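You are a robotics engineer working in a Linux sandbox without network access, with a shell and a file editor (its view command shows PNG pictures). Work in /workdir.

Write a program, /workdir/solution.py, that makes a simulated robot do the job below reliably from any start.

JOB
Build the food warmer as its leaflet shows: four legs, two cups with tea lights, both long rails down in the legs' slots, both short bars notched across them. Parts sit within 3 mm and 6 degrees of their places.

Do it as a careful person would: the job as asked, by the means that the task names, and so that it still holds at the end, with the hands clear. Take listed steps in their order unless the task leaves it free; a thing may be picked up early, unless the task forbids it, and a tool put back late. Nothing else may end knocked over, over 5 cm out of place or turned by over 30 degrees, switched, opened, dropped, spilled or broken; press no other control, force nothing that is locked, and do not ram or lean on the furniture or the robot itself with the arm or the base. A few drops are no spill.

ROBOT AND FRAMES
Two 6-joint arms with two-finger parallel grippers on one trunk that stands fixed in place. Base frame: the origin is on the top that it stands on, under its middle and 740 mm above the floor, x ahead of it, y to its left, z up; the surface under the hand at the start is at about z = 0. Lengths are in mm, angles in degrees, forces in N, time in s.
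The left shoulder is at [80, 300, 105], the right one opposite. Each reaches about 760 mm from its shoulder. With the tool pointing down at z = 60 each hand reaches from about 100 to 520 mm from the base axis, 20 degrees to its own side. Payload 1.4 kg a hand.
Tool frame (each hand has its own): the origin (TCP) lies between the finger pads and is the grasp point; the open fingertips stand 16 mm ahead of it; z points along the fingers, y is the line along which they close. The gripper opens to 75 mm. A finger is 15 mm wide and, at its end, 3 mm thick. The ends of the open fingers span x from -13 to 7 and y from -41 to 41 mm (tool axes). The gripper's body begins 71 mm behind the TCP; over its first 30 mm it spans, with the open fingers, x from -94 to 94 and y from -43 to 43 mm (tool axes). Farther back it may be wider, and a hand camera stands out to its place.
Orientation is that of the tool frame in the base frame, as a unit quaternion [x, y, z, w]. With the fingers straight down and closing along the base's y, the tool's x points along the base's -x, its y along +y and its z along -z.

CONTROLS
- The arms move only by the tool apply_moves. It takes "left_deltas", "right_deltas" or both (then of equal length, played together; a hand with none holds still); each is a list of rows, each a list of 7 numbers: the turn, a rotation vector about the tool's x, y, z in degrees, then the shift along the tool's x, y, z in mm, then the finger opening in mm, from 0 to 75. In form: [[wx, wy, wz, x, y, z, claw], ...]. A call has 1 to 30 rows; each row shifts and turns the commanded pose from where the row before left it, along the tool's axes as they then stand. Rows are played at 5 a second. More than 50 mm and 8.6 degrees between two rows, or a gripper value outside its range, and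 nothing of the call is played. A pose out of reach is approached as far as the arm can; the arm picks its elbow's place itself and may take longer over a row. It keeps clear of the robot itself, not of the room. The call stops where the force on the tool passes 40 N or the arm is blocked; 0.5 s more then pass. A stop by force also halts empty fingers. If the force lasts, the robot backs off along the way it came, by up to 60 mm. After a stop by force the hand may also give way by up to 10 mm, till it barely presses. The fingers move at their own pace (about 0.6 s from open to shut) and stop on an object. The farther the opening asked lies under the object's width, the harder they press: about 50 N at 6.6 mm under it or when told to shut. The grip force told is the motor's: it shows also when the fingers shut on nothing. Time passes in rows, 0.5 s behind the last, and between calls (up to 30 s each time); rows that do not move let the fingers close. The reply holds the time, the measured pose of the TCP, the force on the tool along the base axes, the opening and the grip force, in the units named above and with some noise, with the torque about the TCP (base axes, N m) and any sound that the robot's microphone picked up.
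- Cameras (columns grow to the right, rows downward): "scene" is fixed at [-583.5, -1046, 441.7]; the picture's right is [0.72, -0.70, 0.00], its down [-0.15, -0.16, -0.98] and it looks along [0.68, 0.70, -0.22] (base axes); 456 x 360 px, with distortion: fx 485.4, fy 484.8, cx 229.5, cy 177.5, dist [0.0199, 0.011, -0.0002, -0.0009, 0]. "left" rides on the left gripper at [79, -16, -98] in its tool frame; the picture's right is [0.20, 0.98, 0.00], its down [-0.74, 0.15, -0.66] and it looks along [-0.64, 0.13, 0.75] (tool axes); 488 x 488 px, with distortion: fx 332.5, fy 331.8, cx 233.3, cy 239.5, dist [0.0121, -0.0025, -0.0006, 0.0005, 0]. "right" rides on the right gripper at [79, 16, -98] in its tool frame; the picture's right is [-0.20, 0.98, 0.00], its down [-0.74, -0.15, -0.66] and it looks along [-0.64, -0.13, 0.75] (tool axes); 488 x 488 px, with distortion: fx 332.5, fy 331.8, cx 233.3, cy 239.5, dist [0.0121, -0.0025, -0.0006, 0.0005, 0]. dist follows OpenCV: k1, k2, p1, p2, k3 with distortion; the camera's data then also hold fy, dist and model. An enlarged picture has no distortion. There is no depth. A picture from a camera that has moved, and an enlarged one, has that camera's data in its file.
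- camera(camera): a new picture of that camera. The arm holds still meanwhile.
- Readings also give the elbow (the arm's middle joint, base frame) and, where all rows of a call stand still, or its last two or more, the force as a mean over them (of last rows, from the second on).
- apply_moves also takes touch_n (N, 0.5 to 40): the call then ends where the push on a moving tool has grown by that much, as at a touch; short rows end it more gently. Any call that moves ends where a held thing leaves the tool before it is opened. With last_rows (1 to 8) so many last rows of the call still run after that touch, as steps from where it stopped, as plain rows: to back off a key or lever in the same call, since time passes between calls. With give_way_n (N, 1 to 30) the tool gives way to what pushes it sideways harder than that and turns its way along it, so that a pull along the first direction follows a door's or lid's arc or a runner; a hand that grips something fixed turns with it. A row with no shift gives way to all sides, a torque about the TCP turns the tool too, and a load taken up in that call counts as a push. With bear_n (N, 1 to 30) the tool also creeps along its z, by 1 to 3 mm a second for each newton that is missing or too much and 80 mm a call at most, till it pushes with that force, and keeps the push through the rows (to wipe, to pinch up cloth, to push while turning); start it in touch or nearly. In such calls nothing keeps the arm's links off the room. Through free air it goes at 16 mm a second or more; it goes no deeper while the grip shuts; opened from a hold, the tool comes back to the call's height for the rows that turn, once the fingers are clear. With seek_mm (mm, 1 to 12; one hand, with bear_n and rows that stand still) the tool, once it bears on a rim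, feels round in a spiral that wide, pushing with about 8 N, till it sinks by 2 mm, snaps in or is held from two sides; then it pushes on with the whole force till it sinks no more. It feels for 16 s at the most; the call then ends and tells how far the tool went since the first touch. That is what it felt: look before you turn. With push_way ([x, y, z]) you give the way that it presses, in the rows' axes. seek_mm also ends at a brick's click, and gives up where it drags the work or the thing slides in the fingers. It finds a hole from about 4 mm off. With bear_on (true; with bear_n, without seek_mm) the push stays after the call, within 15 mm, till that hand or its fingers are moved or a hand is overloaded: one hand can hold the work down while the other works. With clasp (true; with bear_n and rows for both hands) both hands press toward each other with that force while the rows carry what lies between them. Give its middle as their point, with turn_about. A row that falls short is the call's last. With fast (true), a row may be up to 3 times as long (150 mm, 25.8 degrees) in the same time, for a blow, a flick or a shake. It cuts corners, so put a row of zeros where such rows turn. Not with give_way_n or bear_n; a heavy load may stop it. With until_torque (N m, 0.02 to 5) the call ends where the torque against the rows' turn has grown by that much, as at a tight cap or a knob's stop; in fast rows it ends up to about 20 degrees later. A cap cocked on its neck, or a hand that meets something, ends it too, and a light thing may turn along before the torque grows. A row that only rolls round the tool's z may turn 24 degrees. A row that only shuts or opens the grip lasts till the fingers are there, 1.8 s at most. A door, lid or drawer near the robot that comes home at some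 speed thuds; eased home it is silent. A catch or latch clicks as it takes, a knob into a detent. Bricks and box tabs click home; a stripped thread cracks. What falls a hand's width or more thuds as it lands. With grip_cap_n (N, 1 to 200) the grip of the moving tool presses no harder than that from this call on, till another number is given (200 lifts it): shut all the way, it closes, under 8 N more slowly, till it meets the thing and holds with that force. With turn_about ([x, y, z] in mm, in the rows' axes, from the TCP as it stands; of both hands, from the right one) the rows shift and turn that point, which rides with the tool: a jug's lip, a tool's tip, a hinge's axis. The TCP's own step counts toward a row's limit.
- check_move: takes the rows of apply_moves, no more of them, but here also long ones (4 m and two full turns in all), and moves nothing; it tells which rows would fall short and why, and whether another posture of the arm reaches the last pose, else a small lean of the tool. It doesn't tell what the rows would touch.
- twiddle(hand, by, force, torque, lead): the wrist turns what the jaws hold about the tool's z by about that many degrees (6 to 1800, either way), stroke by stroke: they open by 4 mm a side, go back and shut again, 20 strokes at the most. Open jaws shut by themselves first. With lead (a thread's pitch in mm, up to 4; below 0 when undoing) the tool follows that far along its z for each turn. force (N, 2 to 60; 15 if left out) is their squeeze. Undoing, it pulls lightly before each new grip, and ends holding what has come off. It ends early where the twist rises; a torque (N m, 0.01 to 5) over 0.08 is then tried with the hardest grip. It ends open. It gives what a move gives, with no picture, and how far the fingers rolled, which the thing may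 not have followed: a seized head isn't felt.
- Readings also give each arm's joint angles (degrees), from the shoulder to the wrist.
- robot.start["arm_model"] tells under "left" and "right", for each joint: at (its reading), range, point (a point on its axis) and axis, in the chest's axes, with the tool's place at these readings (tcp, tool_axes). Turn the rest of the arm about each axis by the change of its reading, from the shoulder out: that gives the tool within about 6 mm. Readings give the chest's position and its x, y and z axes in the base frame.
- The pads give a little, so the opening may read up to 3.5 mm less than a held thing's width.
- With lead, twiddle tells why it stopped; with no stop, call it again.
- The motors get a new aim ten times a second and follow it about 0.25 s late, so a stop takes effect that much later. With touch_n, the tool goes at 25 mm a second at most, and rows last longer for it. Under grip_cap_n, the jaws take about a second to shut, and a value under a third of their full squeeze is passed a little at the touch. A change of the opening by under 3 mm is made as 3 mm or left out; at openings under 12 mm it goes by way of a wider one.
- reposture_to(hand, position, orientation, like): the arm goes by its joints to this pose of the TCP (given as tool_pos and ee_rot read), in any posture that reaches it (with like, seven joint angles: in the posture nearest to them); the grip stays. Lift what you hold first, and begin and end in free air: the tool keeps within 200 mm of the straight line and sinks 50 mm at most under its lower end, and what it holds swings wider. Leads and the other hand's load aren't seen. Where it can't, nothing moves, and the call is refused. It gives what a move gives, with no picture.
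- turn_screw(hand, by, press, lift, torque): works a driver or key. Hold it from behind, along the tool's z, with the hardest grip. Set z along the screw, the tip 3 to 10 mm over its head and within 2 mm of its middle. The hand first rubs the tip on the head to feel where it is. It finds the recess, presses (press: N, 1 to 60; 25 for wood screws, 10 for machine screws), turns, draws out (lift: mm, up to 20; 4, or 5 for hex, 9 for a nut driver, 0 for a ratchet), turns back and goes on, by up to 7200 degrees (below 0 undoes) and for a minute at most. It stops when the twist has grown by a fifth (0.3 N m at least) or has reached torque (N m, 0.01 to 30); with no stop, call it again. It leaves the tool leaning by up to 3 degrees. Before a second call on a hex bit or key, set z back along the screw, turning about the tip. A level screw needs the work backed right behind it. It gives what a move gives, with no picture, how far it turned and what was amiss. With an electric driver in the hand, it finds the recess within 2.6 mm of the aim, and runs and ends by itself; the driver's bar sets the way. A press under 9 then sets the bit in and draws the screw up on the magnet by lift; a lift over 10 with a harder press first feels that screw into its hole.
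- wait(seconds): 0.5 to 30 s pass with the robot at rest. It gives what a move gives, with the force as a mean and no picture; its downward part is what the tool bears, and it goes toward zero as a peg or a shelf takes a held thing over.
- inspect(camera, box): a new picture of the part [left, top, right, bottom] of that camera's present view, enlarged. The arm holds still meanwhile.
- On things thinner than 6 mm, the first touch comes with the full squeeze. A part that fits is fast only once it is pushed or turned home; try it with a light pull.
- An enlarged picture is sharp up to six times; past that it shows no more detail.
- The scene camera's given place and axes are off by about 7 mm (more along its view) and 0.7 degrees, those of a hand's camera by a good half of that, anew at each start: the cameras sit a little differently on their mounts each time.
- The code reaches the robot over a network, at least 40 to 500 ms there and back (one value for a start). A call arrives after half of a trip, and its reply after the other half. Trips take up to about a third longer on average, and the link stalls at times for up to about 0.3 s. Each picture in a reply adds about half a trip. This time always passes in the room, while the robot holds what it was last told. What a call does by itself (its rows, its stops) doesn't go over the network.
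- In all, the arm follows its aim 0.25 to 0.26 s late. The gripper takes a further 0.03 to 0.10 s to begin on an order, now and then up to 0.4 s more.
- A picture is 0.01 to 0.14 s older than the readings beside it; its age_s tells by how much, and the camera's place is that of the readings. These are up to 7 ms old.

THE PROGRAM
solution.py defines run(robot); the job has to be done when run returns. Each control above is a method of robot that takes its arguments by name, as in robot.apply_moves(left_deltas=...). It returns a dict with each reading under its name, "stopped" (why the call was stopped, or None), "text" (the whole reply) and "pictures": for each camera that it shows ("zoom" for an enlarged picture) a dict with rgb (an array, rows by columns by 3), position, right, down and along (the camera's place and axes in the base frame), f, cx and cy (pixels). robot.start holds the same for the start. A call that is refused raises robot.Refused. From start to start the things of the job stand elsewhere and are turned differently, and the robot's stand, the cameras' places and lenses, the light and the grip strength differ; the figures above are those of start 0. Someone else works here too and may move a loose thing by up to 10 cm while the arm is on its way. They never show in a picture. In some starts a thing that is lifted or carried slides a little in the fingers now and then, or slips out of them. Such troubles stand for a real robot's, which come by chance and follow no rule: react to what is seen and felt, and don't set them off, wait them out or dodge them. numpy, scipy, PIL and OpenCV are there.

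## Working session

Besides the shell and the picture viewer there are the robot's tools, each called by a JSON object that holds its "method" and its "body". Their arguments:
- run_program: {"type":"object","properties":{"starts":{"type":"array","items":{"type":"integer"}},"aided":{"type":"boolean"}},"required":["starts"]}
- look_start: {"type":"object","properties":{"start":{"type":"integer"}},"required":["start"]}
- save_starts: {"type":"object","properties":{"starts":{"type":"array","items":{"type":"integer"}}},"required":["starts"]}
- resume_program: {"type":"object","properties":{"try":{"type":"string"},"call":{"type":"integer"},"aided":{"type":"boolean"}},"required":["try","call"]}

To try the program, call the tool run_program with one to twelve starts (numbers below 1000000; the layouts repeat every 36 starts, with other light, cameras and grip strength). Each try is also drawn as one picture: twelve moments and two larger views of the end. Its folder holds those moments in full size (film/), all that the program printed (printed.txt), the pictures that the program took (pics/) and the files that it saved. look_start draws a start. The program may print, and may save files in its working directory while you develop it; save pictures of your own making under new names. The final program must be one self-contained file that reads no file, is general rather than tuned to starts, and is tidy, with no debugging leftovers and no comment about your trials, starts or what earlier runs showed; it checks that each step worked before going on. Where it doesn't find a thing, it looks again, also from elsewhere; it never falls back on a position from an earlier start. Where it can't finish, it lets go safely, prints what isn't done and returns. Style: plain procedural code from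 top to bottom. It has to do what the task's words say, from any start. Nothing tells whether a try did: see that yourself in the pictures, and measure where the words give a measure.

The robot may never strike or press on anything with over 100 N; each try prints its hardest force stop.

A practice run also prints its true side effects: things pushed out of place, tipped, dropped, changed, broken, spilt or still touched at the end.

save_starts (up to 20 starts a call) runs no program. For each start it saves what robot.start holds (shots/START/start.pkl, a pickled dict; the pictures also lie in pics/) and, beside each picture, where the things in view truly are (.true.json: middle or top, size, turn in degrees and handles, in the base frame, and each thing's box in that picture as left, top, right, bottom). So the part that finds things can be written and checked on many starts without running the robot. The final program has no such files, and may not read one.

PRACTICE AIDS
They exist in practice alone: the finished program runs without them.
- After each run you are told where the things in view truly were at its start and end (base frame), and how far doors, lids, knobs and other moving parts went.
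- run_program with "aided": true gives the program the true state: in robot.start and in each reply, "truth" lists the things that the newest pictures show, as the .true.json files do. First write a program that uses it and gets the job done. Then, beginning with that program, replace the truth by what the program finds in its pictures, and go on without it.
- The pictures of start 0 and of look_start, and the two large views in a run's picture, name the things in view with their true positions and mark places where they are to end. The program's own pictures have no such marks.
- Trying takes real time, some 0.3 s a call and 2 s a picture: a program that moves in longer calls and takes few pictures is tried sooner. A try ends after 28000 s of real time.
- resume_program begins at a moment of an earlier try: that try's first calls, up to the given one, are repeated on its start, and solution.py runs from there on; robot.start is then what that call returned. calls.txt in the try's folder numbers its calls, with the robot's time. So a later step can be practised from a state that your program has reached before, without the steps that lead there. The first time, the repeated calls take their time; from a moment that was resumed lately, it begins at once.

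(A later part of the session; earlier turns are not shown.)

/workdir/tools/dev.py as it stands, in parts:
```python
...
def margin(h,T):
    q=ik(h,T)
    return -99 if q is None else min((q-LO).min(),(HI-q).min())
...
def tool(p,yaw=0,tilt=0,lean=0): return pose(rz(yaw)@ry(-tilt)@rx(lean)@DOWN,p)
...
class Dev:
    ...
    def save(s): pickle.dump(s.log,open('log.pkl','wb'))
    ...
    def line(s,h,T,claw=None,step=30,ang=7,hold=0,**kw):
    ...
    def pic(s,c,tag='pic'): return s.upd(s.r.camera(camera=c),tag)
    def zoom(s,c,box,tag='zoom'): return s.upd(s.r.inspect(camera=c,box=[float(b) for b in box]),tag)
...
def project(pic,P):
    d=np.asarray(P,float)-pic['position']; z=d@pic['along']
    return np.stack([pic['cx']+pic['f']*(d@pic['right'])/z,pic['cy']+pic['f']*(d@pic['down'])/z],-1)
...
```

{"method": "run_program", "body": {"starts": [0], "aided": true}}

```text
start 0: the program ran to its end; ended at 75 s after 50 calls; force stops 0; side effects: none; picture: runs/010_start0/film.png
truly, at the start (base frame, mm): cast iron warmer base middle [347.0, 20.0, 18.0], turned -80.0 degrees; slotted brass leg middle [424.0, 292.0, 52.0], turned -104.0 degrees; slotted brass leg middle [486.0, 277.0, 52.0], turned -14.0 degrees; slotted brass leg middle [409.0, 230.0, 52.0], turned -14.0 degrees; slotted brass leg middle [471.0, 215.0, 52.0], turned -104.0 degrees; long steel rail middle [233.0, -299.0, 12.0], turned -96.0 degrees; short copper bar middle [139.0, -109.0, 12.0], turned -102.0 degrees; red candle cup middle [305.0, 284.0, 10.0], turned 53.0 degrees; tea light middle [156.0, 156.0, 12.0], turned 61.0 degrees; long steel rail middle [520.0, 27.0, 12.0], turned -79.0 degrees; short copper bar middle [350.0, -273.0, 20.0], turned -91.0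 degrees; red candle cup middle [207.0, -82.0, 10.0], turned 89.0 degrees; tea light middle [317.0, 365.0, 12.0], turned 96.0 degrees; bar rack middle [370.0, -273.0, 9.0], turned -91.0 degrees; leg rack middle [447.0, 254.0, 14.0], turned -104.0 degrees; warmer leaflet middle [583.0, -315.0, 133.0], turned -90.0 degrees
truly, at the end (base frame, mm): cast iron warmer base middle [347.0, 20.0, 18.0], turned -80.0 degrees; slotted brass leg middle [424.0, 292.0, 52.0], turned -104.0 degrees; slotted brass leg middle [486.0, 277.0, 52.0], turned -14.0 degrees; slotted brass leg middle [409.0, 230.0, 52.0], turned -14.0 degrees; slotted brass leg middle [471.0, 215.0, 52.0], turned -104.0 degrees; long steel rail middle [233.0, -299.0, 12.0], turned -96.0 degrees; short copper bar middle [139.0, -109.0, 12.0], turned -102.0 degrees; red candle cup middle [305.0, 284.0, 10.0], turned 53.0 degrees; tea light middle [156.0, 156.0, 12.0], turned 61.0 degrees; long steel rail middle [520.0, 27.0, 12.0], turned -79.0 degrees; short copper bar middle [350.0, -273.0, 20.0], turned -91.0 degrees; red candle cup middle [207.0, -82.0, 10.0], turned 89.0 degrees; tea light middle [317.0, 365.0, 12.0], turned 96.0 degrees; bar rack middle [370.0, -273.0, 9.0], turned -91.0 degrees; warmer leaflet middle [583.0, -315.0, 133.0], turned -90.0 degrees; white nozzle middle [311.0, -486.0, 28.0], turned -90.0 degrees
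.4 -6.9] [ 0.04  1.23 -0.09  0.54  0.76  0.29] [1.58 0.8  0.4 ]
creep [ 0.1  2.6 -6.8] [-0.06  1.23 -0.09  0.54  0.76  0.29] [1.58 0.8  0.4 ]
creep [ 0.3  3.1 -5.7] [-0.16  0.93  0.01  0.44  0.46  0.09] [1.33 0.77 0.34]
creep [ 0.5  3.3 -5.7] [-0.26  0.93  0.01  0.34  0.46 -0.01] [1.33 0.77 0.34]
creep [ 0.8  3.6 -5.7] [-0.36  0.93  0.01  0.34  0.46 -0.11] [1.34 0.76 0.24]
creep [ 1.3  4.7 -5.6] [-0.56  0.63  0.41  0.14  0.26 -0.31] [0.98 0.79 0.21]
creep [ 1.5  4.5 -5.6] [-0.56  0.63  0.41  0.04  0.16 -0.41] [0.93 0.68 0.22]
creep [ 1.5  4.6 -5.6] [-0.56  0.63  0.41  0.04  0.16 -0.41] [0.93 0.68 0.22]
creep [ 1.7  5.2 -4.4] [-0.76  0.33  0.61 -0.06 -0.04 -0.61] [0.68 0.65 0.05]
creep [ 1.9  5.7 -4.6] [-0.86  0.33  0.61 -0.06 -0.04 -0.71] [0.68 0.65 0.05]
creep [ 1.6  5.7 -4. ] [-0.86  0.13  0.71 -0.06 -0.14 -0.81] [0.53 0.59 0.05]
creep [ 2.3  7.1 -4.2] [-1.06  0.03  0.91 -0.26 -0.34 -1.01] [0.43 0.64 0.04]
creep [ 2.5  7.2 -4.2] [-1.16  0.03  0.91 -0.26 -0.34 -1.11] [ 0.29  0.57 -0.07]
creep [ 2.7  6.3 -4.1] [-1.16  0.03  1.01 -0.46 -0.54 -1.11] [ 0.03  0.55 -0.09]
creep [ 3.8  7.1 -4.1] [-1.36  0.03  1.01 -0.56 -0.64 -1.31] [ 0.03  0.55 -0.09]
creep [ 3.9  8.  -4.4] [-1.56 -0.17  1.31 -0.76 -0.84 -1.51] [-0.18  0.63 -0.15]
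creep [ 4.3  7.9 -4.3] [-1.56 -0.17  1.31 -0.86 -0.94 -1.61] [-0.33  0.57 -0.15]
creep [ 4.3  8.  -4.3] [-1.56 -0.27  1.31 -0.86 -0.94 -1.61] [-0.33  0.57 -0.15]
creep [ 4.7  8.  -4.2] [-1.86 -0.27  1.31 -0.86 -1.14 -1.61] [-0.56  0.67  0.08]
creep [ 5.1  8.4 -3.1] [-1.86 -0.47  1.31 -0.86 -1.24 -1.61] [-0.71  0.61  0.18]
creep [ 5.4  9.  -2.7] [-2.16 -0.67  1.51 -1.06 -1.54 -1.81] [-1.07  0.64  0.16]
creep [ 5.3  9.2 -2.6] [-2.16 -0.87  1.81 -1.26 -1.54 -1.81] [-1.15  0.42  0.06]
pulse 0.2 [-1.25  0.97 -6.53] [ 0.34  1.63 -0.69  1.14  0.96  0.69] [1.91 1.15 0.43]
pulse 0.3 [-1.25  1.07 -6.43] [ 0.34  1.63 -0.69  1.14  0.96  0.59] [1.91 1.15 0.43]
pulse 0.4 [-1.55  0.67 -6.23] [ 0.44  1.53 -0.69  1.04  0.86  0.59] [1.76 1.09 0.42]
pulse 0.5 [-1.35  0.77 -5.43] [ 0.34  1.43 -0.59  1.04  0.86  0.59] [1.57 0.92 0.42]
pulse 0.6 [-1.85  1.87 -6.13] [ 0.24  1.23 -0.29  0.84  0.76  0.39] [1.71 0.98 0.43]
pulse 0.7 [-1.25  1.87 -6.23] [ 0.24  1.23 -0.29  0.74  0.76  0.29] [1.62 1.02 0.31]
pulse 0.8 [-1.55  1.47 -6.13] [ 0.24  1.23 -0.29  0.74  0.76  0.29] [1.64 0.99 0.06]
pulse 1.0 [-0.45  2.77 -6.03] [ 0.04  1.23 -0.29  0.84  0.56 -0.01] [1.53 1.04 0.05]
pulse 1.2 [-0.65  2.07 -5.33] [ 0.04  1.13 -0.29  0.74  0.46 -0.11] [ 1.39  0.96 -0.11]
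```

```bash
cd /workdir; head -24 runs/010_start0/printed.txt
```

```text
[ 0.    0.06  0.   -2.35  2.29  0.    0.  ]
dither [-1.3  1.5 -3. ] [-0.26  0.43  0.11  0.34 -0.74 -0.41] [ 0.15  1.11 -0.26]
dither [-2.5 -1.2 -5. ] [ 0.14  0.73  0.11  0.14 -0.54  0.19] [ 0.25  1.08 -0.11]
dither [-0.6  1.1 -4.7] [-0.26  0.73  0.11  0.14 -0.44 -0.11] [0.34 1.05 0.16]
dither [ 0.1  0.4 -4.7] [-0.16  0.63  0.21 -0.16 -0.44 -0.11] [0.22 0.72 0.02]
dither [-2.5  2.1 -3.7] [-0.16  0.03  0.91 -0.06 -0.44 -0.11] [0.26 0.83 0.02]
pre [-1.4  2.  -6.8] [ 0.34  1.43 -0.29  0.84  1.06  0.59] [1.99 0.88 0.42]
wait [-1.4  2.  -6.8] [ 0.34  1.43 -0.29  0.84  0.96  0.59] [1.99 0.88 0.42]
wait [-1.3  2.1 -6.8] [ 0.24  1.43 -0.29  0.84  0.96  0.59] [1.99 0.88 0.42]
wait [-1.3  2.2 -6.8] [ 0.24  1.33 -0.19  0.84  0.96  0.59] [1.99 0.88 0.42]
wait [-1.3  2.3 -6.8] [ 0.24  1.33 -0.19  0.84  0.96  0.59] [1.99 0.88 0.42]
wait [-1.3  2.4 -6.7] [ 0.24  1.33 -0.19  0.84  0.96  0.59] [1.98 0.88 0.53]
wait [-1.3  2.4 -6.7] [ 0.24  1.33 -0.19  0.84  0.96  0.59] [1.98 0.88 0.53]
wait [-1.3  2.5 -6.7] [ 0.24  1.33 -0.19  0.84  0.96  0.59] [1.98 0.88 0.53]
wait [-1.3  2.9 -6.8] [ 0.24  1.33 -0.19  0.84  0.96  0.59] [1.98 0.88 0.53]
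creep [-1.2  3.  -6.8] [ 0.24  1.23 -0.09  0.84  0.96  0.49] [1.98 0.88 0.53]
creep [-1.2  3.  -6.7] [ 0.14  1.23 -0.09  0.84  0.96  0.49] [1.98 0.88 0.53]
creep [-0.2  2.5 -6.9] [ 0.04  1.23 -0.09  0.54  0.76  0.39] [1.73 0.86 0.41]
creep [-0.1  2.4 -6.9] [ 0.04  1.23 -0.09  0.54  0.76  0.29] [1.58 0.8  0.4 ]
creep [ 0.1  2.6 -6.8] [-0.06  1.23 -0.09  0.54  0.76  0.29] [1.58 0.8  0.4 ]
creep [ 0.3  3.1 -5.7] [-0.16  0.93  0.01  0.44  0.46  0.09] [1.33 0.77 0.34]
creep [ 0.5  3.3 -5.7] [-0.26  0.93  0.01  0.34  0.46 -0.01] [1.33 0.77 0.34]
creep [ 0.8  3.6 -5.7] [-0.36  0.93  0.01  0.34  0.46 -0.11] [1.34 0.76 0.24]
creep [ 1.3  4.7 -5.6] [-0.56  0.63  0.41  0.14  0.26 -0.31] [0.98 0.79 0.21]
```

```bash
cd /workdir; cat > solution.py <<'E'
import sys; sys.path.insert(0,'/workdir/tools')
from dev import *
def run(robot):
    D=Dev(robot)
    D.line('left',tool([350,250,200],0,25))
    D.line('right',tool([330,-292,200],0,25))
    for c in (75,40,18,0):
        D.line('left',tool([230,100,100],-30,-8),c,hold=5); D.pic('left','claw%d'%c); D.zoom('left',[90,160,370,440],'claw%d'%c)
        D.line('right',tool([230,-200,100],0,-8),c,hold=5); D.pic('right','claw%d'%c); D.zoom('right',[90,160,370,440],'claw%d'%c)
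    D.line('left',tool([300,260,230],-60,30),75)
    D.line('left',tool([330,200,290],-80,50),75,hold=2)
    for yaw,c in ((0,75),(45,75),(90,75),(90,10),(130,75),(-40,75)):
        T=tool([300,-110,130],yaw,5); print(margin('right',T))
        D.line('right',T,c,hold=5); r=D.pic('left','hand'); 
        u,v=project(r['pictures']['left'],[300,-110,200]); print(u,v)
        D.zoom('left',[u-130,v-130,u+130,v+130],'hand')
        r=D.pic('scene','hand'); u,v=project(r['pictures']['scene'],[300,-110,250]); D.zoom('scene',[u-70,v-55,u+70,v+55],'hand')
    D.save()
E
```

```text
(no output)
```

{"method": "run_program", "body": {"starts": [0], "aided": true}}

```text
start 0: the program crashed; ended at 31 s after 31 calls; force stops 0; side effects: none; picture: runs/011_start0/film.png
truly, at the start (base frame, mm): cast iron warmer base middle [347.0, 20.0, 18.0], turned -80.0 degrees; slotted brass leg middle [424.0, 292.0, 52.0], turned -104.0 degrees; slotted brass leg middle [486.0, 277.0, 52.0], turned -14.0 degrees; slotted brass leg middle [409.0, 230.0, 52.0], turned -14.0 degrees; slotted brass leg middle [471.0, 215.0, 52.0], turned -104.0 degrees; long steel rail middle [233.0, -299.0, 12.0], turned -96.0 degrees; short copper bar middle [139.0, -109.0, 12.0], turned -102.0 degrees; red candle cup middle [305.0, 284.0, 10.0], turned 53.0 degrees; tea light middle [156.0, 156.0, 12.0], turned 61.0 degrees; long steel rail middle [520.0, 27.0, 12.0], turned -79.0 degrees; short copper bar middle [350.0, -273.0, 20.0], turned -91.0 degrees; red candle cup middle [207.0, -82.0, 10.0], turned 89.0 degrees; tea light middle [317.0, 365.0, 12.0], turned 96.0 degrees; bar rack middle [370.0, -273.0, 9.0], turned -91.0 degrees; leg rack middle [447.0, 254.0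, 14.0], turned -104.0 degrees; warmer leaflet middle [583.0, -315.0, 133.0], turned -90.0 degrees
truly, at the end (base frame, mm): cast iron warmer base middle [347.0, 20.0, 18.0], turned -80.0 degrees; slotted brass leg middle [424.0, 292.0, 52.0], turned -104.0 degrees; slotted brass leg middle [486.0, 277.0, 52.0], turned -14.0 degrees; slotted brass leg middle [409.0, 230.0, 52.0], turned -14.0 degrees; slotted brass leg middle [471.0, 215.0, 52.0], turned -104.0 degrees; long steel rail middle [233.0, -299.0, 12.0], turned -96.0 degrees; short copper bar middle [139.0, -109.0, 12.0], turned -102.0 degrees; red candle cup middle [305.0, 284.0, 10.0], turned 53.0 degrees; tea light middle [156.0, 156.0, 12.0], turned 61.0 degrees; long steel rail middle [520.0, 27.0, 12.0], turned -79.0 degrees; short copper bar middle [350.0, -273.0, 20.0], turned -91.0 degrees; red candle cup middle [207.0, -82.0, 10.0], turned 89.0 degrees; tea light middle [317.0, 365.0, 12.0], turned 96.0 degrees; bar rack middle [370.0, -273.0, 9.0], turned -91.0 degrees; leg rack middle [447.0, 254.0, 14.0], turned -104.0 degrees; warmer leaflet middle [583.0, -315.0, 133.0], turned -90.0 degrees
['left hand out of reach, approached as far as the arm can: row 3 (row 3: joint 4 at its end (1 is at the shoulder); short by 18.0 mm and 6.0 degrees)']
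13.68224416142273
87.90284502157232 225.61124373505092
Traceback (most recent call last):
  File "solution.py", line 16, in run
    D.zoom('left',[u-130,v-130,u+130,v+130],'hand')
    ~~~~~~^^^^^^^^^^^^^^^^^^^^^^^^^^^^^^^^^^^^^^^^^
  File "/workdir/tools/dev.py", line 65, in zoom
    def zoom(s,c,box,tag='zoom'): return s.upd(s.r.inspect(camera=c,box=[float(b) for b in box]),tag)
                                               ~~~~~~~~~~~^^^^^^^^^^^^^^^^^^^^^^^^^^^^^^^^^^^^^^
Refused: -42.09715497842768 is not a number from 0 to 488
```

```bash
cd /workdir; cat > solution.py <<'E'
import sys; sys.path.insert(0,'/workdir/tools')
from dev import *
def run(robot):
    D=Dev(robot)
    D.line('left',tool([350,250,180],0,20))
    D.line('right',tool([330,-292,180],0,20))
    for c in (75,40,18,0):
        D.line('left',tool([230,150,100],-30,-8),c,hold=5); D.pic('left','claw%d'%c); D.zoom('left',[90,160,370,440],'claw%d'%c)
        D.line('right',tool([240,-380,100],0,-8),c,hold=5); D.pic('right','claw%d'%c); D.zoom('right',[90,160,370,440],'claw%d'%c)
    for yaw,c,tilt in ((-12,75,0),(30,75,0),(78,75,0),(78,10,0),(-50,75,0),(-102,40,0)):
        T=tool([250,-400,130],yaw,tilt); print(margin('right',T))
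        D.line('right',T,c,hold=5); r=D.pic('scene','hand'); u,v=project(r['pictures']['scene'],[250,-400,250]); D.zoom('scene',[u-140,max(0,v-110),u+140,v+110],'hand')
        u,v=project(r['pictures']['scene'],[250,-400,190]); D.zoom('scene',[u-90,v-70,u+90,v+70],'hand')
    D.save()
E
```

```text
(no output)
```

{"method": "run_program", "body": {"starts": [29], "aided": true}}

```text
start 29: the program ran to its end; ended at 51 s after 50 calls; force stops 0; side effects: none; picture: runs/012_start29/film.png
truly, at the start (base frame, mm): cast iron warmer base middle [391.0, 34.0, 18.0], turned -96.0 degrees; slotted brass leg middle [326.0, 312.0, 52.0], turned -88.0 degrees; slotted brass leg middle [390.0, 314.0, 52.0], turned 2.0 degrees; slotted brass leg middle [328.0, 248.0, 52.0], turned 2.0 degrees; slotted brass leg middle [392.0, 250.0, 52.0], turned -88.0 degrees; long steel rail middle [194.0, -191.0, 12.0], turned -86.0 degrees; short copper bar middle [277.0, -228.0, 20.0], turned -109.0 degrees; red candle cup middle [563.0, 135.0, 10.0], turned -107.0 degrees; tea light middle [216.0, 368.0, 12.0], turned -165.0 degrees; long steel rail middle [445.0, -277.0, 12.0], turned 103.0 degrees; short copper bar middle [314.0, -240.0, 20.0], turned -109.0 degrees; red candle cup middle [203.0, 7.0, 10.0], turned -55.0 degrees; tea light middle [194.0, 112.0, 12.0], turned -43.0 degrees; leg rack middle [359.0, 281.0, 14.0], turned -88.0 degrees; bar rack middle [333.0, -247.0, 9.0], turned -109.0 degrees; warmer leaflet middle [584.0, -351.0, 133.0], turned -90.0 degrees
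truly, at the end (base frame, mm): cast iron warmer base middle [391.0, 34.0, 18.0], turned -96.0 degrees; slotted brass leg middle [326.0, 312.0, 52.0], turned -88.0 degrees; slotted brass leg middle [328.0, 248.0, 52.0], turned 2.0 degrees; slotted brass leg middle [392.0, 250.0, 52.0], turned -88.0 degrees; long steel rail middle [194.0, -191.0, 12.0], turned -86.0 degrees; short copper bar middle [277.0, -228.0, 20.0], turned -109.0 degrees; red candle cup middle [563.0, 135.0, 10.0], turned -107.0 degrees; tea light middle [216.0, 368.0, 12.0], turned -165.0 degrees; long steel rail middle [445.0, -277.0, 12.0], turned 103.0 degrees; short copper bar middle [314.0, -240.0, 20.0], turned -109.0 degrees; red candle cup middle [203.0, 7.0, 10.0], turned -55.0 degrees; tea light middle [194.0, 112.0, 12.0], turned -43.0 degrees; white nozzle middle [311.0, -486.0, 28.0], turned -90.0 degrees; nozzle cradle middle [321.0, -485.0, 14.0], turned -90.0 degrees; leg rack middle [359.0, 281.0, 14.0], turned -88.0 degrees; bar rack middle [333.0, -247.0, 9.0], turned -109.0 degrees
11.369889341067406
11.04663139636996
9.62299530154661
9.62299530154661
11.351699416476947
10.715630024312759
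```

```bash
cd /workdir; ls; ls tools runs; wc -l tools/*.py; cat tools/dev.py
```

```text
pics
runs
shots
solution.py
start0
tools
runs:
002_start1
004_start4
005_start0
006_start0
007_start0
008_start0
009_start0
009_start37
010_start0
011_start0
012_start29

tools:
__pycache__
cal1.py
dev.py
eng.py
geo1.py
geo2.py
geo3.py
kin.py
mont.py
tab.py
   32 tools/cal1.py
   75 tools/dev.py
  141 tools/eng.py
   61 tools/geo1.py
   23 tools/geo2.py
   59 tools/geo3.py
   26 tools/kin.py
   16 tools/mont.py
   17 tools/tab.py
  450 total
import numpy as np, pickle, time
from scipy.spatial.transform import Rotation as Rot
np.set_printoptions(precision=2,suppress=True,linewidth=160)
SIDE={'left':1,'right':-1}
def rx(a): a=np.radians(a); c,s=np.cos(a),np.sin(a); return np.array([[1,0,0],[0,c,-s],[0,s,c]])
def ry(a): a=np.radians(a); c,s=np.cos(a),np.sin(a); return np.array([[c,0,s],[0,1,0],[-s,0,c]])
def rz(a): a=np.radians(a); c,s=np.cos(a),np.sin(a); return np.array([[c,-s,0],[s,c,0],[0,0,1]])
T0=np.array([[0,0,1.],[0,1,0],[-1,0,0]])
def pose(R,p):
    T=np.eye(4); T[:3,:3]=R; T[:3,3]=p; return T
def fk(h,q):
    s=SIDE[h]; A=rz(-s*q[0]); p=np.array([60,300*s,105.])+A@[20,0,0]
    A=A@ry(q[1]); p=p+A@[0,0,264]
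    A=A@ry(q[3]-90); p=p+A@[245,0,60]
    A=A@ry(q[4]); p=p+A@[74,0,0]
    A=A@rz(s*(q[5]-90))@rx(-s*q[6])@T0
    return pose(A,p+A@[44,0,166.3])
def ik(h,T):
    s=SIDE[h]; R=T[:3,:3]; W=T[:3,3]-R@[44,0,166.3]-[60,300*s,105.]
    az=np.degrees(np.arctan2(W[1],W[0])); A=rz(az); W=A.T@W; M=A.T@R@T0.T
    yaw=np.degrees(np.arcsin(np.clip(M[1,0],-1,1))); pit=np.degrees(np.arctan2(-M[2,0],M[0,0]))
    N=rz(-yaw)@ry(-pit)@M; roll=np.degrees(np.arctan2(N[2,1],N[1,1]))
    P=W-ry(pit)@[74,0,0]-[20,0,0]; d=np.hypot(P[0],P[2]); L=np.hypot(245,60)
    c=(d*d-264**2-L*L)/(2*264*L)
    if abs(c)>1: return None
    e=np.arccos(c); q2=np.degrees(np.arctan2(P[0],P[2])-np.arctan2(L*np.sin(e),264+L*np.cos(e)))
    q3=np.degrees(e+np.arctan2(60,245))
    return np.array([-s*az,q2,0,q3,pit-(q2+q3-90),90+s*yaw,-s*roll])
LO=np.array([-148,-88,-1e3,2,-88,2,-118.]); HI=np.array([173,118,1e3,175,88,178,118.])
def margin(h,T):
    q=ik(h,T)
    return -99 if q is None else min((q-LO).min(),(HI-q).min())
DOWN=np.diag([-1.,1,-1])
def tool(p,yaw=0,tilt=0,lean=0): return pose(rz(yaw)@ry(-tilt)@rx(lean)@DOWN,p)
def read(r,h): return pose(Rot.from_quat(r[h+'_ee_rot']).as_matrix(),r[h+'_tool_pos'])
def rv(R): return np.degrees(Rot.from_matrix(R[:3,:3]).as_rotvec())
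class Dev:
    def __init__(s,robot):
        s.r=robot; s.last=dict(robot.start); s.log=[]; s.cmd={h:read(robot.start,h) for h in SIDE}; s.claw={h:75 for h in SIDE}
    def upd(s,r,tag=None):
        s.last.update({k:v for k,v in r.items() if k not in('pictures',)}); 
        s.log.append(dict(tag=tag,read={k:v for k,v in s.last.items() if k not in('text','arm_model','pictures')},pic=r.get('pictures'),cmd={h:s.cmd[h].copy() for h in SIDE}))
        return r
    def save(s): pickle.dump(s.log,open('log.pkl','wb'))
    def go(s,h,T):
        r=s.r.reposture_to(hand=h,position=T[:3,3].tolist(),orientation=Rot.from_matrix(T[:3,:3]).as_quat().tolist(),like=ik(h,T).tolist()); s.cmd[h]=T.copy()
        if r['stopped']: print('stopped',r['stopped'])
        return s.upd(r,'go')
    def line(s,h,T,claw=None,step=30,ang=7,hold=0,**kw):
        if claw is not None: s.claw[h]=claw
        C=s.cmd[h]; w=rv(C[:3,:3].T@T[:3,:3]); d=T[:3,3]-C[:3,3]
        n=int(max(1,np.ceil(np.linalg.norm(d)/step),np.ceil(np.linalg.norm(w)/ang)))
        rows=[]; R=C[:3,:3]
        for i in range(n):
            rows.append([*(w/n),*(R.T@d/n),s.claw[h]]); R=R@Rot.from_rotvec(np.radians(w/n)).as_matrix()
        rows+=[[0,0,0,0,0,0,s.claw[h]]]*hold
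        for i in range(0,len(rows),30):
            r=s.r.apply_moves(**{h+'_deltas':[list(map(float,x)) for x in rows[i:i+30]]},**kw)
            if r['stopped']: print('stopped',r['stopped']); break
        if 'out of reach' in r['text']: print([l for l in r['text'].split('\n') if 'reach' in l])
        s.cmd[h]=T.copy()
        return s.upd(r,'line')
    def wait(s,t=0.5): return s.upd(s.r.wait(seconds=t),'wait')
    def pic(s,c,tag='pic'): return s.upd(s.r.camera(camera=c),tag)
    def zoom(s,c,box,tag='zoom'): return s.upd(s.r.inspect(camera=c,box=[float(b) for b in box]),tag)
    def err(s,h):
        T=read(s.last,h); C=s.cmd[h]
        return T[:3,3]-C[:3,3], rv(T[:3,:3]@C[:3,:3].T)
def project(pic,P):
    d=np.asarray(P,float)-pic['position']; z=d@pic['along']
    return np.stack([pic['cx']+pic['f']*(d@pic['right'])/z,pic['cy']+pic['f']*(d@pic['down'])/z],-1)
def cam_of(h,T):
    s=SIDE[h]; R=np.array([[0.2*s,0.98,0],[-0.74,0.15*s,-0.66],[-0.64,0.13*s,0.75]])
    R=T[:3,:3]@R.T
    return dict(position=T[:3,3]+T[:3,:3]@[79,-16*s,-98],right=R[:,0],down=R[:,1],along=R[:,2],f=332.5,cx=233.3,cy=239.5)
```

```bash
cd /workdir; cat tools/eng.py; cat tools/geo1.py
```

```text
import numpy as np, cv2
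from scipy.spatial.transform import Rotation as Rot
from dev import pose,rx,ry,rz
inv=np.linalg.inv
GAM=[1.5]
RNG=np.random.default_rng(0)
def at(T,P): return np.asarray(P,float)@T[:3,:3].T+T[:3,3]
def twist(d): return pose(Rot.from_rotvec(np.radians(d[3:])).as_matrix(),d[:3])
def untwist(T): return np.r_[T[:3,3],np.degrees(Rot.from_matrix(T[:3,:3]).as_rotvec())]
def skew(p): return np.array([[0,-p[2],p[1]],[p[2],0,-p[0]],[-p[1],p[0],0]])
def adj(T):
    R=T[:3,:3]; A=np.zeros((6,6)); A[:3,:3]=A[3:,3:]=R; A[:3,3:]=skew(T[:3,3])@R*np.pi/180; return A
def unit(v): return v/np.maximum(np.linalg.norm(v,axis=-1,keepdims=True),1e-9)
def box(lo,hi): return np.c_[np.r_[np.eye(3),-np.eye(3)],np.r_[hi,-np.array(lo,float)]]
def drum(r,z0,z1,c=(0,0),n=16):
    a=np.arange(n)*2*np.pi/n; N=np.c_[np.cos(a),np.sin(a),0*a]
    return np.r_[np.c_[N,r*np.cos(np.pi/n)+N[:,:2]@c],[[0,0,1,z1],[0,0,-1,-z0]]]
def hidden(P,eye,solids,grow=-0.15):
    out=np.zeros(len(P),bool); D=P-eye
    for S in solids:
        num=S[:,3]+grow-S[:,:3]@eye; den=D@S[:,:3].T
        den[np.abs(den)<1e-9]=1e-9
        t=num/den
        out|=np.maximum(np.where(den<0,t,-1).max(1),0)<np.minimum(np.where(den>0,t,2).min(1),1)
    return out
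def seg(a,b,r=0,out=(0,0,0)): return [np.r_[a,b,r,out]]
def loop(pts,close=True):
    pts=np.array(pts,float); n=len(pts)
    return [e for i in range(n if close else n-1) for e in seg(pts[i],pts[(i+1)%n])]
def circle(r,z,c=(0,0),n=48):
    a=np.arange(n)*2*np.pi/n; r=r/np.cos(np.pi/n)
    return loop(np.c_[c[0]+r*np.cos(a),c[1]+r*np.sin(a),z+0*a])
def rect(hx,hy,z,c=(0,0)): return loop([(c[0]+sx*hx,c[1]+sy*hy,z) for sx,sy in((1,1),(-1,1),(-1,-1),(1,-1))])
def make_view(pic):
    rgb=pic['rgb']
    if 'dist' in pic:
        K=np.array([[pic['f'],0,pic['cx']],[0,pic['fy'],pic['cy']],[0,0,1]]); K2=K.copy(); K2[1,1]=pic['f']
        rgb=cv2.remap(rgb,*cv2.initUndistortRectifyMap(K,np.array(pic['dist']),None,K2,rgb.shape[1::-1],cv2.CV_32FC1),cv2.INTER_CUBIC,borderMode=cv2.BORDER_REPLICATE)
    u,_,vt=np.linalg.svd(np.c_[pic['right'],pic['down'],pic['along']])
    I=cv2.GaussianBlur(rgb.astype(np.float32)+12,(0,0),0.7)
    return dict(rgb=rgb,I=I,F=np.log(I),f=pic['f'],c=np.array([pic['cx'],pic['cy']]),T=pose(u@vt,pic['position']))
def pix(v,C): return C[...,:2]/np.maximum(C[...,2:],1)*v['f']+v['c']
def samples(v,edges,solids,X,step=5,blockers=(),idx=None,border=4):
    """X: object in camera frame. returns points, tangents, (edge index, fraction)"""
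    E=np.asarray(edges); eye=inv(X)[:3,3]
    if idx is None:
        L=np.linalg.norm(pix(v,at(X,E[:,:3]))-pix(v,at(X,E[:,3:6])),axis=1)
        n=np.clip(np.floor(L/step+(np.arange(len(E))*0.618)%1),0,150).astype(int)
        k=np.repeat(np.arange(len(E)),n); s=(np.arange(n.sum())-np.repeat(np.cumsum(n)-n,n)+0.5)/n[k]
    else: k,s=idx
    e=E[k]; P=e[:,:3]+(e[:,3:6]-e[:,:3])*s[:,None]; D=unit(e[:,3:6]-e[:,:3])
    N=unit(np.cross(D,P-eye)); side=(N*e[:,7:10]).sum(1); N*=np.where(side<0,-1,1)[:,None]
    P=P+N*e[:,6:7]
    if idx is not None: return P,D,idx
    C=at(X,P); U=pix(v,C); h,w=v['F'].shape[:2]
    ok=(C[:,2]>20)&(U[:,0]>border)&(U[:,0]<w-1-border)&(U[:,1]>border)&(U[:,1]<h-1-border)
    ok&=(e[:,6]<=0)|(np.abs(side)>0.7)|(np.abs(e[:,7:10]).sum(1)==0)
    ok[ok]=~hidden(P[ok],eye,solids)
    for S,Y,g in blockers:
        ok[ok]=~hidden(at(inv(Y),C[ok]),inv(Y)[:3,3],S,g)
    return P[ok],D[ok],(k[ok],s[ok])
def image_geometry(v,P,D,X):
    C=at(X,P); U=pix(v,C); t=unit(pix(v,at(X,P+0.1*D))-U); n=np.c_[-t[:,1],t[:,0]]
    g=np.c_[n,-(n*C[:,:2]).sum(1)/C[:,2]]*(v['f']/C[:,2:]); g=g@X[:3,:3]
    return U,t,n,np.c_[g,np.cross(P,g)*np.pi/180]
def profile(v,U,t,n,reach):
    o=np.arange(-reach-1,reach+1.01,0.5); G=0
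    for a in (-1.5,0,1.5):
        Q=(U[:,None]+a*t[:,None]+o[None,:,None]*n[:,None]).astype(np.float32)
        G=G+cv2.remap(v['I'],Q[...,0],Q[...,1],cv2.INTER_CUBIC,borderMode=cv2.BORDER_REPLICATE)/3
    level=G.mean(2)[:,1:-1]; G=(G[:,2:]-G[:,:-2])/G[:,1:-1]; m=G.mean(2,keepdims=True)
    G=np.sqrt(m[...,0]**2+3*((G-m)**2).sum(2)); A=G*level**GAM[0]
    a,b,c=A[:,:-2],A[:,1:-1],A[:,2:]
    peak=(b>a)&(b>=c)
    off=o[2:-2]+0.25*(a-c)/np.minimum(a-2*b+c,-1e-9)*peak; b=G[:,1:-1]
    return off,peak*b**2/(b**2+0.03**2)*np.minimum(b/0.15+0.4,1)
def match(off,w,pred,sig):
    r=off-pred[:,None]; p=w*np.exp(-0.5*(r/sig)**2); s=p.sum(1)
    return (p*off).sum(1)/(s+1e-9),s/(s+0.25),p.max(1)
def oriented(v,spread):
    key=('M',spread)
    if key not in v:
        if 'O' not in v:
            gx=cv2.Sobel(v['F'],cv2.CV_32F,1,0)/8; gy=cv2.Sobel(v['F'],cv2.CV_32F,0,1)/8
            def mix(a,b):
                ma,mb=a.mean(2),b.mean(2); return ma*mb+3*((a*b).sum(2)-3*ma*mb)
            xx,yy,xy=[cv2.GaussianBlur(mix(a,b),(0,0),1.0) for a,b in((gx,gx),(gy,gy),(gx,gy))]
            m=np.hypot(xx-yy,2*xy); ang=np.arctan2(2*xy,xx-yy)
            s=m/(m+0.025**2)*np.clip(m/(cv2.dilate(m,np.ones((5,5)))+1e-9)*1.3,0,1)
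            v['O']=[(s*np.maximum(np.cos(ang-k*np.pi/6),0)**4).astype(np.float32) for k in range(12)]
        ker=cv2.getStructuringElement(cv2.MORPH_ELLIPSE,(2*spread+1,)*2)
        v[key]=np.pad(np.array([cv2.GaussianBlur(cv2.dilate(o,ker),(0,0),0.5+spread*0.5) for o in v['O']]),((0,0),(1,1),(1,1)),constant_values=0.15)
    return v[key]
def search(v,edges,solids,X,cov,blockers=(),n=3000,keep=4):
    P,D,_=samples(v,edges,solids,X,6,blockers,border=-10)
    if len(P)<8: return [X]
    sel=RNG.permutation(len(P))[:160]; P,D=P[sel],D[sel]
    U,t,nn,J=image_geometry(v,P,D,X); ori=np.round(np.arctan2(nn[:,1],nn[:,0])*12/np.pi).astype(int)%12
    w,V=np.linalg.eigh(cov); S=V*np.sqrt(np.maximum(w,0)); h,wd=v['F'].shape[:2]
    def proj(A):
        d=A@S.T; R=Rot.from_rotvec(np.radians(d[:,3:])).as_matrix()
        return pix(v,(P@(X[:3,:3]@R).transpose(0,2,1))+at(X,d[:,:3])[:,None])
    def score(A,spread):
        Q=np.rint(proj(A)).astype(int)+1
        return oriented(v,spread)[ori,np.clip(Q[...,1],0,h+1),np.clip(Q[...,0],0,wd+1)].mean(1)-0.004*(A**2).sum(1)
    G=(proj(np.eye(6)*0.01)-U).reshape(6,-1)/0.01; H=G@G.T/len(P)
    A=RNG.normal(size=(n,6))*1.2; A[0]=0
    amp=np.sqrt(np.trace(H))
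    for spread in [s for s in (12,6,3,1) if s<max(amp*0.6,2)]:
        L=np.linalg.cholesky(inv(H/(0.6*spread)**2+4*np.eye(6)))
        sc=score(A,spread); o=np.argsort(-sc)[:30]; A,sc=A[o],sc[o]
        for it in range(5):
            B=A[:,None]+RNG.normal(size=(len(A),24,6))@L.T*(1 if it<3 else 0.5); s2=score(B.reshape(-1,6),spread).reshape(len(A),-1)
            b=s2.argmax(1); i=np.arange(len(A)); up=s2[i,b]>sc; A[up]=B[i,b][up]; sc[up]=s2[i,b][up]
    out=[]
    for i in np.argsort(-sc):
        if all((A[i]-a)@H@(A[i]-a)>4 for a in out): out.append(A[i])
    return [X@twist(S@a) for a in out[:keep]]
def refine(vs,edges,solids,X,X0,cov,blockers=(),sigs=(3,1.5,1,0.7)):
    info=inv(cov+1e-6*np.eye(6))
    for sig in sigs:
        data=[]
        for v in vs:
            P,D,_=samples(v,edges,solids,X,4,blockers)
            if len(P)<3: continue
            U,t,n,J=image_geometry(v,P,D,X); data.append((J,*profile(v,U,t,n,int(3*sig+1))))
        if not data: return X,cov,0.
        J,off,w=[np.concatenate(a) for a in zip(*data)]; d=np.zeros(6); e=untwist(inv(X0)@X)
        for it in range(6):
            o,q,best=match(off,w,J@d,sig); W=q/(sig**2*4)
            H=J.T@(J*W[:,None])+info; d=np.linalg.solve(H,J.T@(W*o)-info@e)
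        X=X@twist(d)
    return X,inv(H),best.mean()
def fit(vs,edges,solids,X0,cov,blockers=()):
    c=[refine(vs,edges,solids,X,X0,cov,blockers) for X in search(vs[0],edges,solids,X0,cov,blockers)]
    return max(c,key=lambda r:r[2])
def draw(v,edges,solids,X,blockers=(),im=None,scale=1,col=(0,255,0),step=3):
    if im is None: im=cv2.resize(v['rgb'][:,:,::-1].copy(),None,fx=scale,fy=scale,interpolation=cv2.INTER_CUBIC)
    P,D,_=samples(v,edges,solids,X,step,blockers)
    for u in (pix(v,at(X,P))+0.5)*scale-0.5: cv2.circle(im,(int(u[0]*16),int(u[1]*16)),8,col,-1,cv2.LINE_AA,4)
    return im
import sys,pickle; sys.path.insert(0,'/workdir/tools')
from eng import *; from dev import read; from mont import mont
from scipy.optimize import least_squares
np.set_printoptions(precision=2,suppress=True,linewidth=170)
def base_model(p):
    hx,hy,t,r,sx,sy,so,si,sz,cx,ro,ri,rz_=[p[k] for k in 'hx hy t r sx sy so si sz cx ro ri rz'.split()]
    E=[];S=[box((-hx+r*.3,-hy+r*.3,r*.3),(hx-r*.3,hy-r*.3,t-r*.3)),box((-hx+r,-hy+r,0),(hx-r,hy-r,t))]
    for s in(1,-1):
        for z,w in((t-r,1),):
            E+=seg((-hx+r,s*(hy-r),z),(hx-r,s*(hy-r),z),r,(0,s*.707,w*.707))+seg((s*(hx-r),-hy+r,z),(s*(hx-r),hy-r,z),r,(s*.707,0,w*.707))
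        E+=circle(ro,rz_,(s*cx,0))+circle(ri,rz_,(s*cx,0))
        for u in(1,-1):
            c=np.array([s*sx,u*sy]); E+=rect(so,so,sz,c)+rect(si,si,sz,c); S.append(box((*(c-so),t),(*(c+so),sz)))
            for a in(1,-1):
                for b in(1,-1): E+=seg((c[0]+a*so,c[1]+b*so,t+3),(c[0]+a*so,c[1]+b*so,sz))
    return np.array(E),S
FING=[box((-14,37,-200),(10,48,17)),box((-14,-48,-200),(10,-37,17)),box((-30,37,-200),(10,70,-10)),box((-30,-70,-200),(10,-37,-10)),box((-120,-120,-200),(10,120,-60))]
def cov_for(Tt,To,cam=(6,3),obj=(1,1,.5,.3,.3,.7)):
    A=adj(inv(To)@Tt); return A@np.diag([cam[0]**2]*3+[cam[1]**2]*3)@A.T+np.diag(np.square(obj))
def joint_fit(model,p,free,groups,iters=(1.5,1.5,1,1,0.7,0.7,0.7)):
    for sig in iters:
        E,S=model(p); n=len(free); rows=[];rhs=[];Ws=[]
        for gi,g in enumerate(groups):
            for v in g['vs']:
                X=g['X']; P,D,idx=samples(v,E,S,X,3,g['bl'])
                if len(P)<3: continue
                U,t,nn,J=image_geometry(v,P,D,X); off,w=profile(v,U,t,nn,6)
                o,q,_=match(off,w,np.zeros(len(P)),sig*g.get('k',1))
                Jp=np.zeros((len(P),n+6*len(groups))); Jp[:,n+6*gi:n+6*gi+6]=J
                for j,k in enumerate(free):
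                    p2=dict(p); p2[k]+=0.01; P2,_,_=samples(v,model(p2)[0],S,X,idx=idx); Jp[:,j]=((pix(v,at(X,P2))-U)*nn).sum(1)/0.01
                rows.append(Jp); rhs.append(o); Ws.append(q)
        J,o,W=map(np.concatenate,(rows,rhs,Ws)); H=J.T@(J*W[:,None])+np.eye(J.shape[1])*0.3; d=np.linalg.solve(H,J.T@(W*o))
        for j,k in enumerate(free): p[k]+=d[j]
        for gi,g in enumerate(groups): g['X']=g['X']@twist(d[n+6*gi:n+6*gi+6])
    print('rms',np.sqrt((W*(o-J@d)**2).sum()/W.sum()),'inl',W.mean(),{k:round(float(p[k]),2) for j,k in enumerate(free)})
def groups_of(L,test):
    G=[]
    for i,e in enumerate(L):
        if e['pic'] and 'zoom' not in e['pic'] and test(e['tag']):
            h=list(e['pic'])[0]; vs=[make_view(e['pic'][h])]
            j=i+1
            while j<len(L) and L[j]['pic'] and 'zoom' in L[j]['pic']: vs.append(make_view(L[j]['pic']['zoom'])); j+=1
            Tt=read(e['read'],h); G.append(dict(i=i,h=h,vs=vs,Tt=Tt,bl=[(FING,inv(vs[0]['T'])@Tt,3)],e=e))
    return G
if __name__=='__main__':
    L=pickle.load(open('runs/007_start0/log.pkl','rb'))
    p=dict(hx=112,hy=80,t=10,r=2,sx=88,sy=56,so=15,si=10,sz=35,cx=35,ro=28,ri=25,rz=17)
    To=pose(rz(-80),[347,20,0]); G=groups_of(L,lambda t:t in('base','socket','ring')); ims=[]
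    E,S=base_model(p)
    for g in G:
        v=g['vs'][0]; X0=inv(v['T'])@To; g['X'],c,sc=fit([v],E,S,X0,cov_for(g['Tt'],To),g['bl']); print(g['i'],sc)
    for g in G: g['all']=g['vs']; g['vs']=g['vs'][:1]
    joint_fit(base_model,p,'t r sx sy so si sz cx ro ri rz'.split(),G,(4,4,3,3,2,2,1.5,1.5,1,1,.7))
    for g in G: g['vs']=g['all']
    joint_fit(base_model,p,'t r sx sy so si sz cx ro ri rz'.split(),G)
    E,S=base_model(p)
    for g in G:
        for v in g['vs']: ims.append(draw(v,E,S,g['X'],g['bl']))
        Tc=To@inv(g['X']); Tt=Tc@inv(g['vs'][0]['T'])@g['Tt']; print(g['i'],untwist(inv(g['Tt'])@Tt))
    mont(ims,'pics/m.png',4)
```

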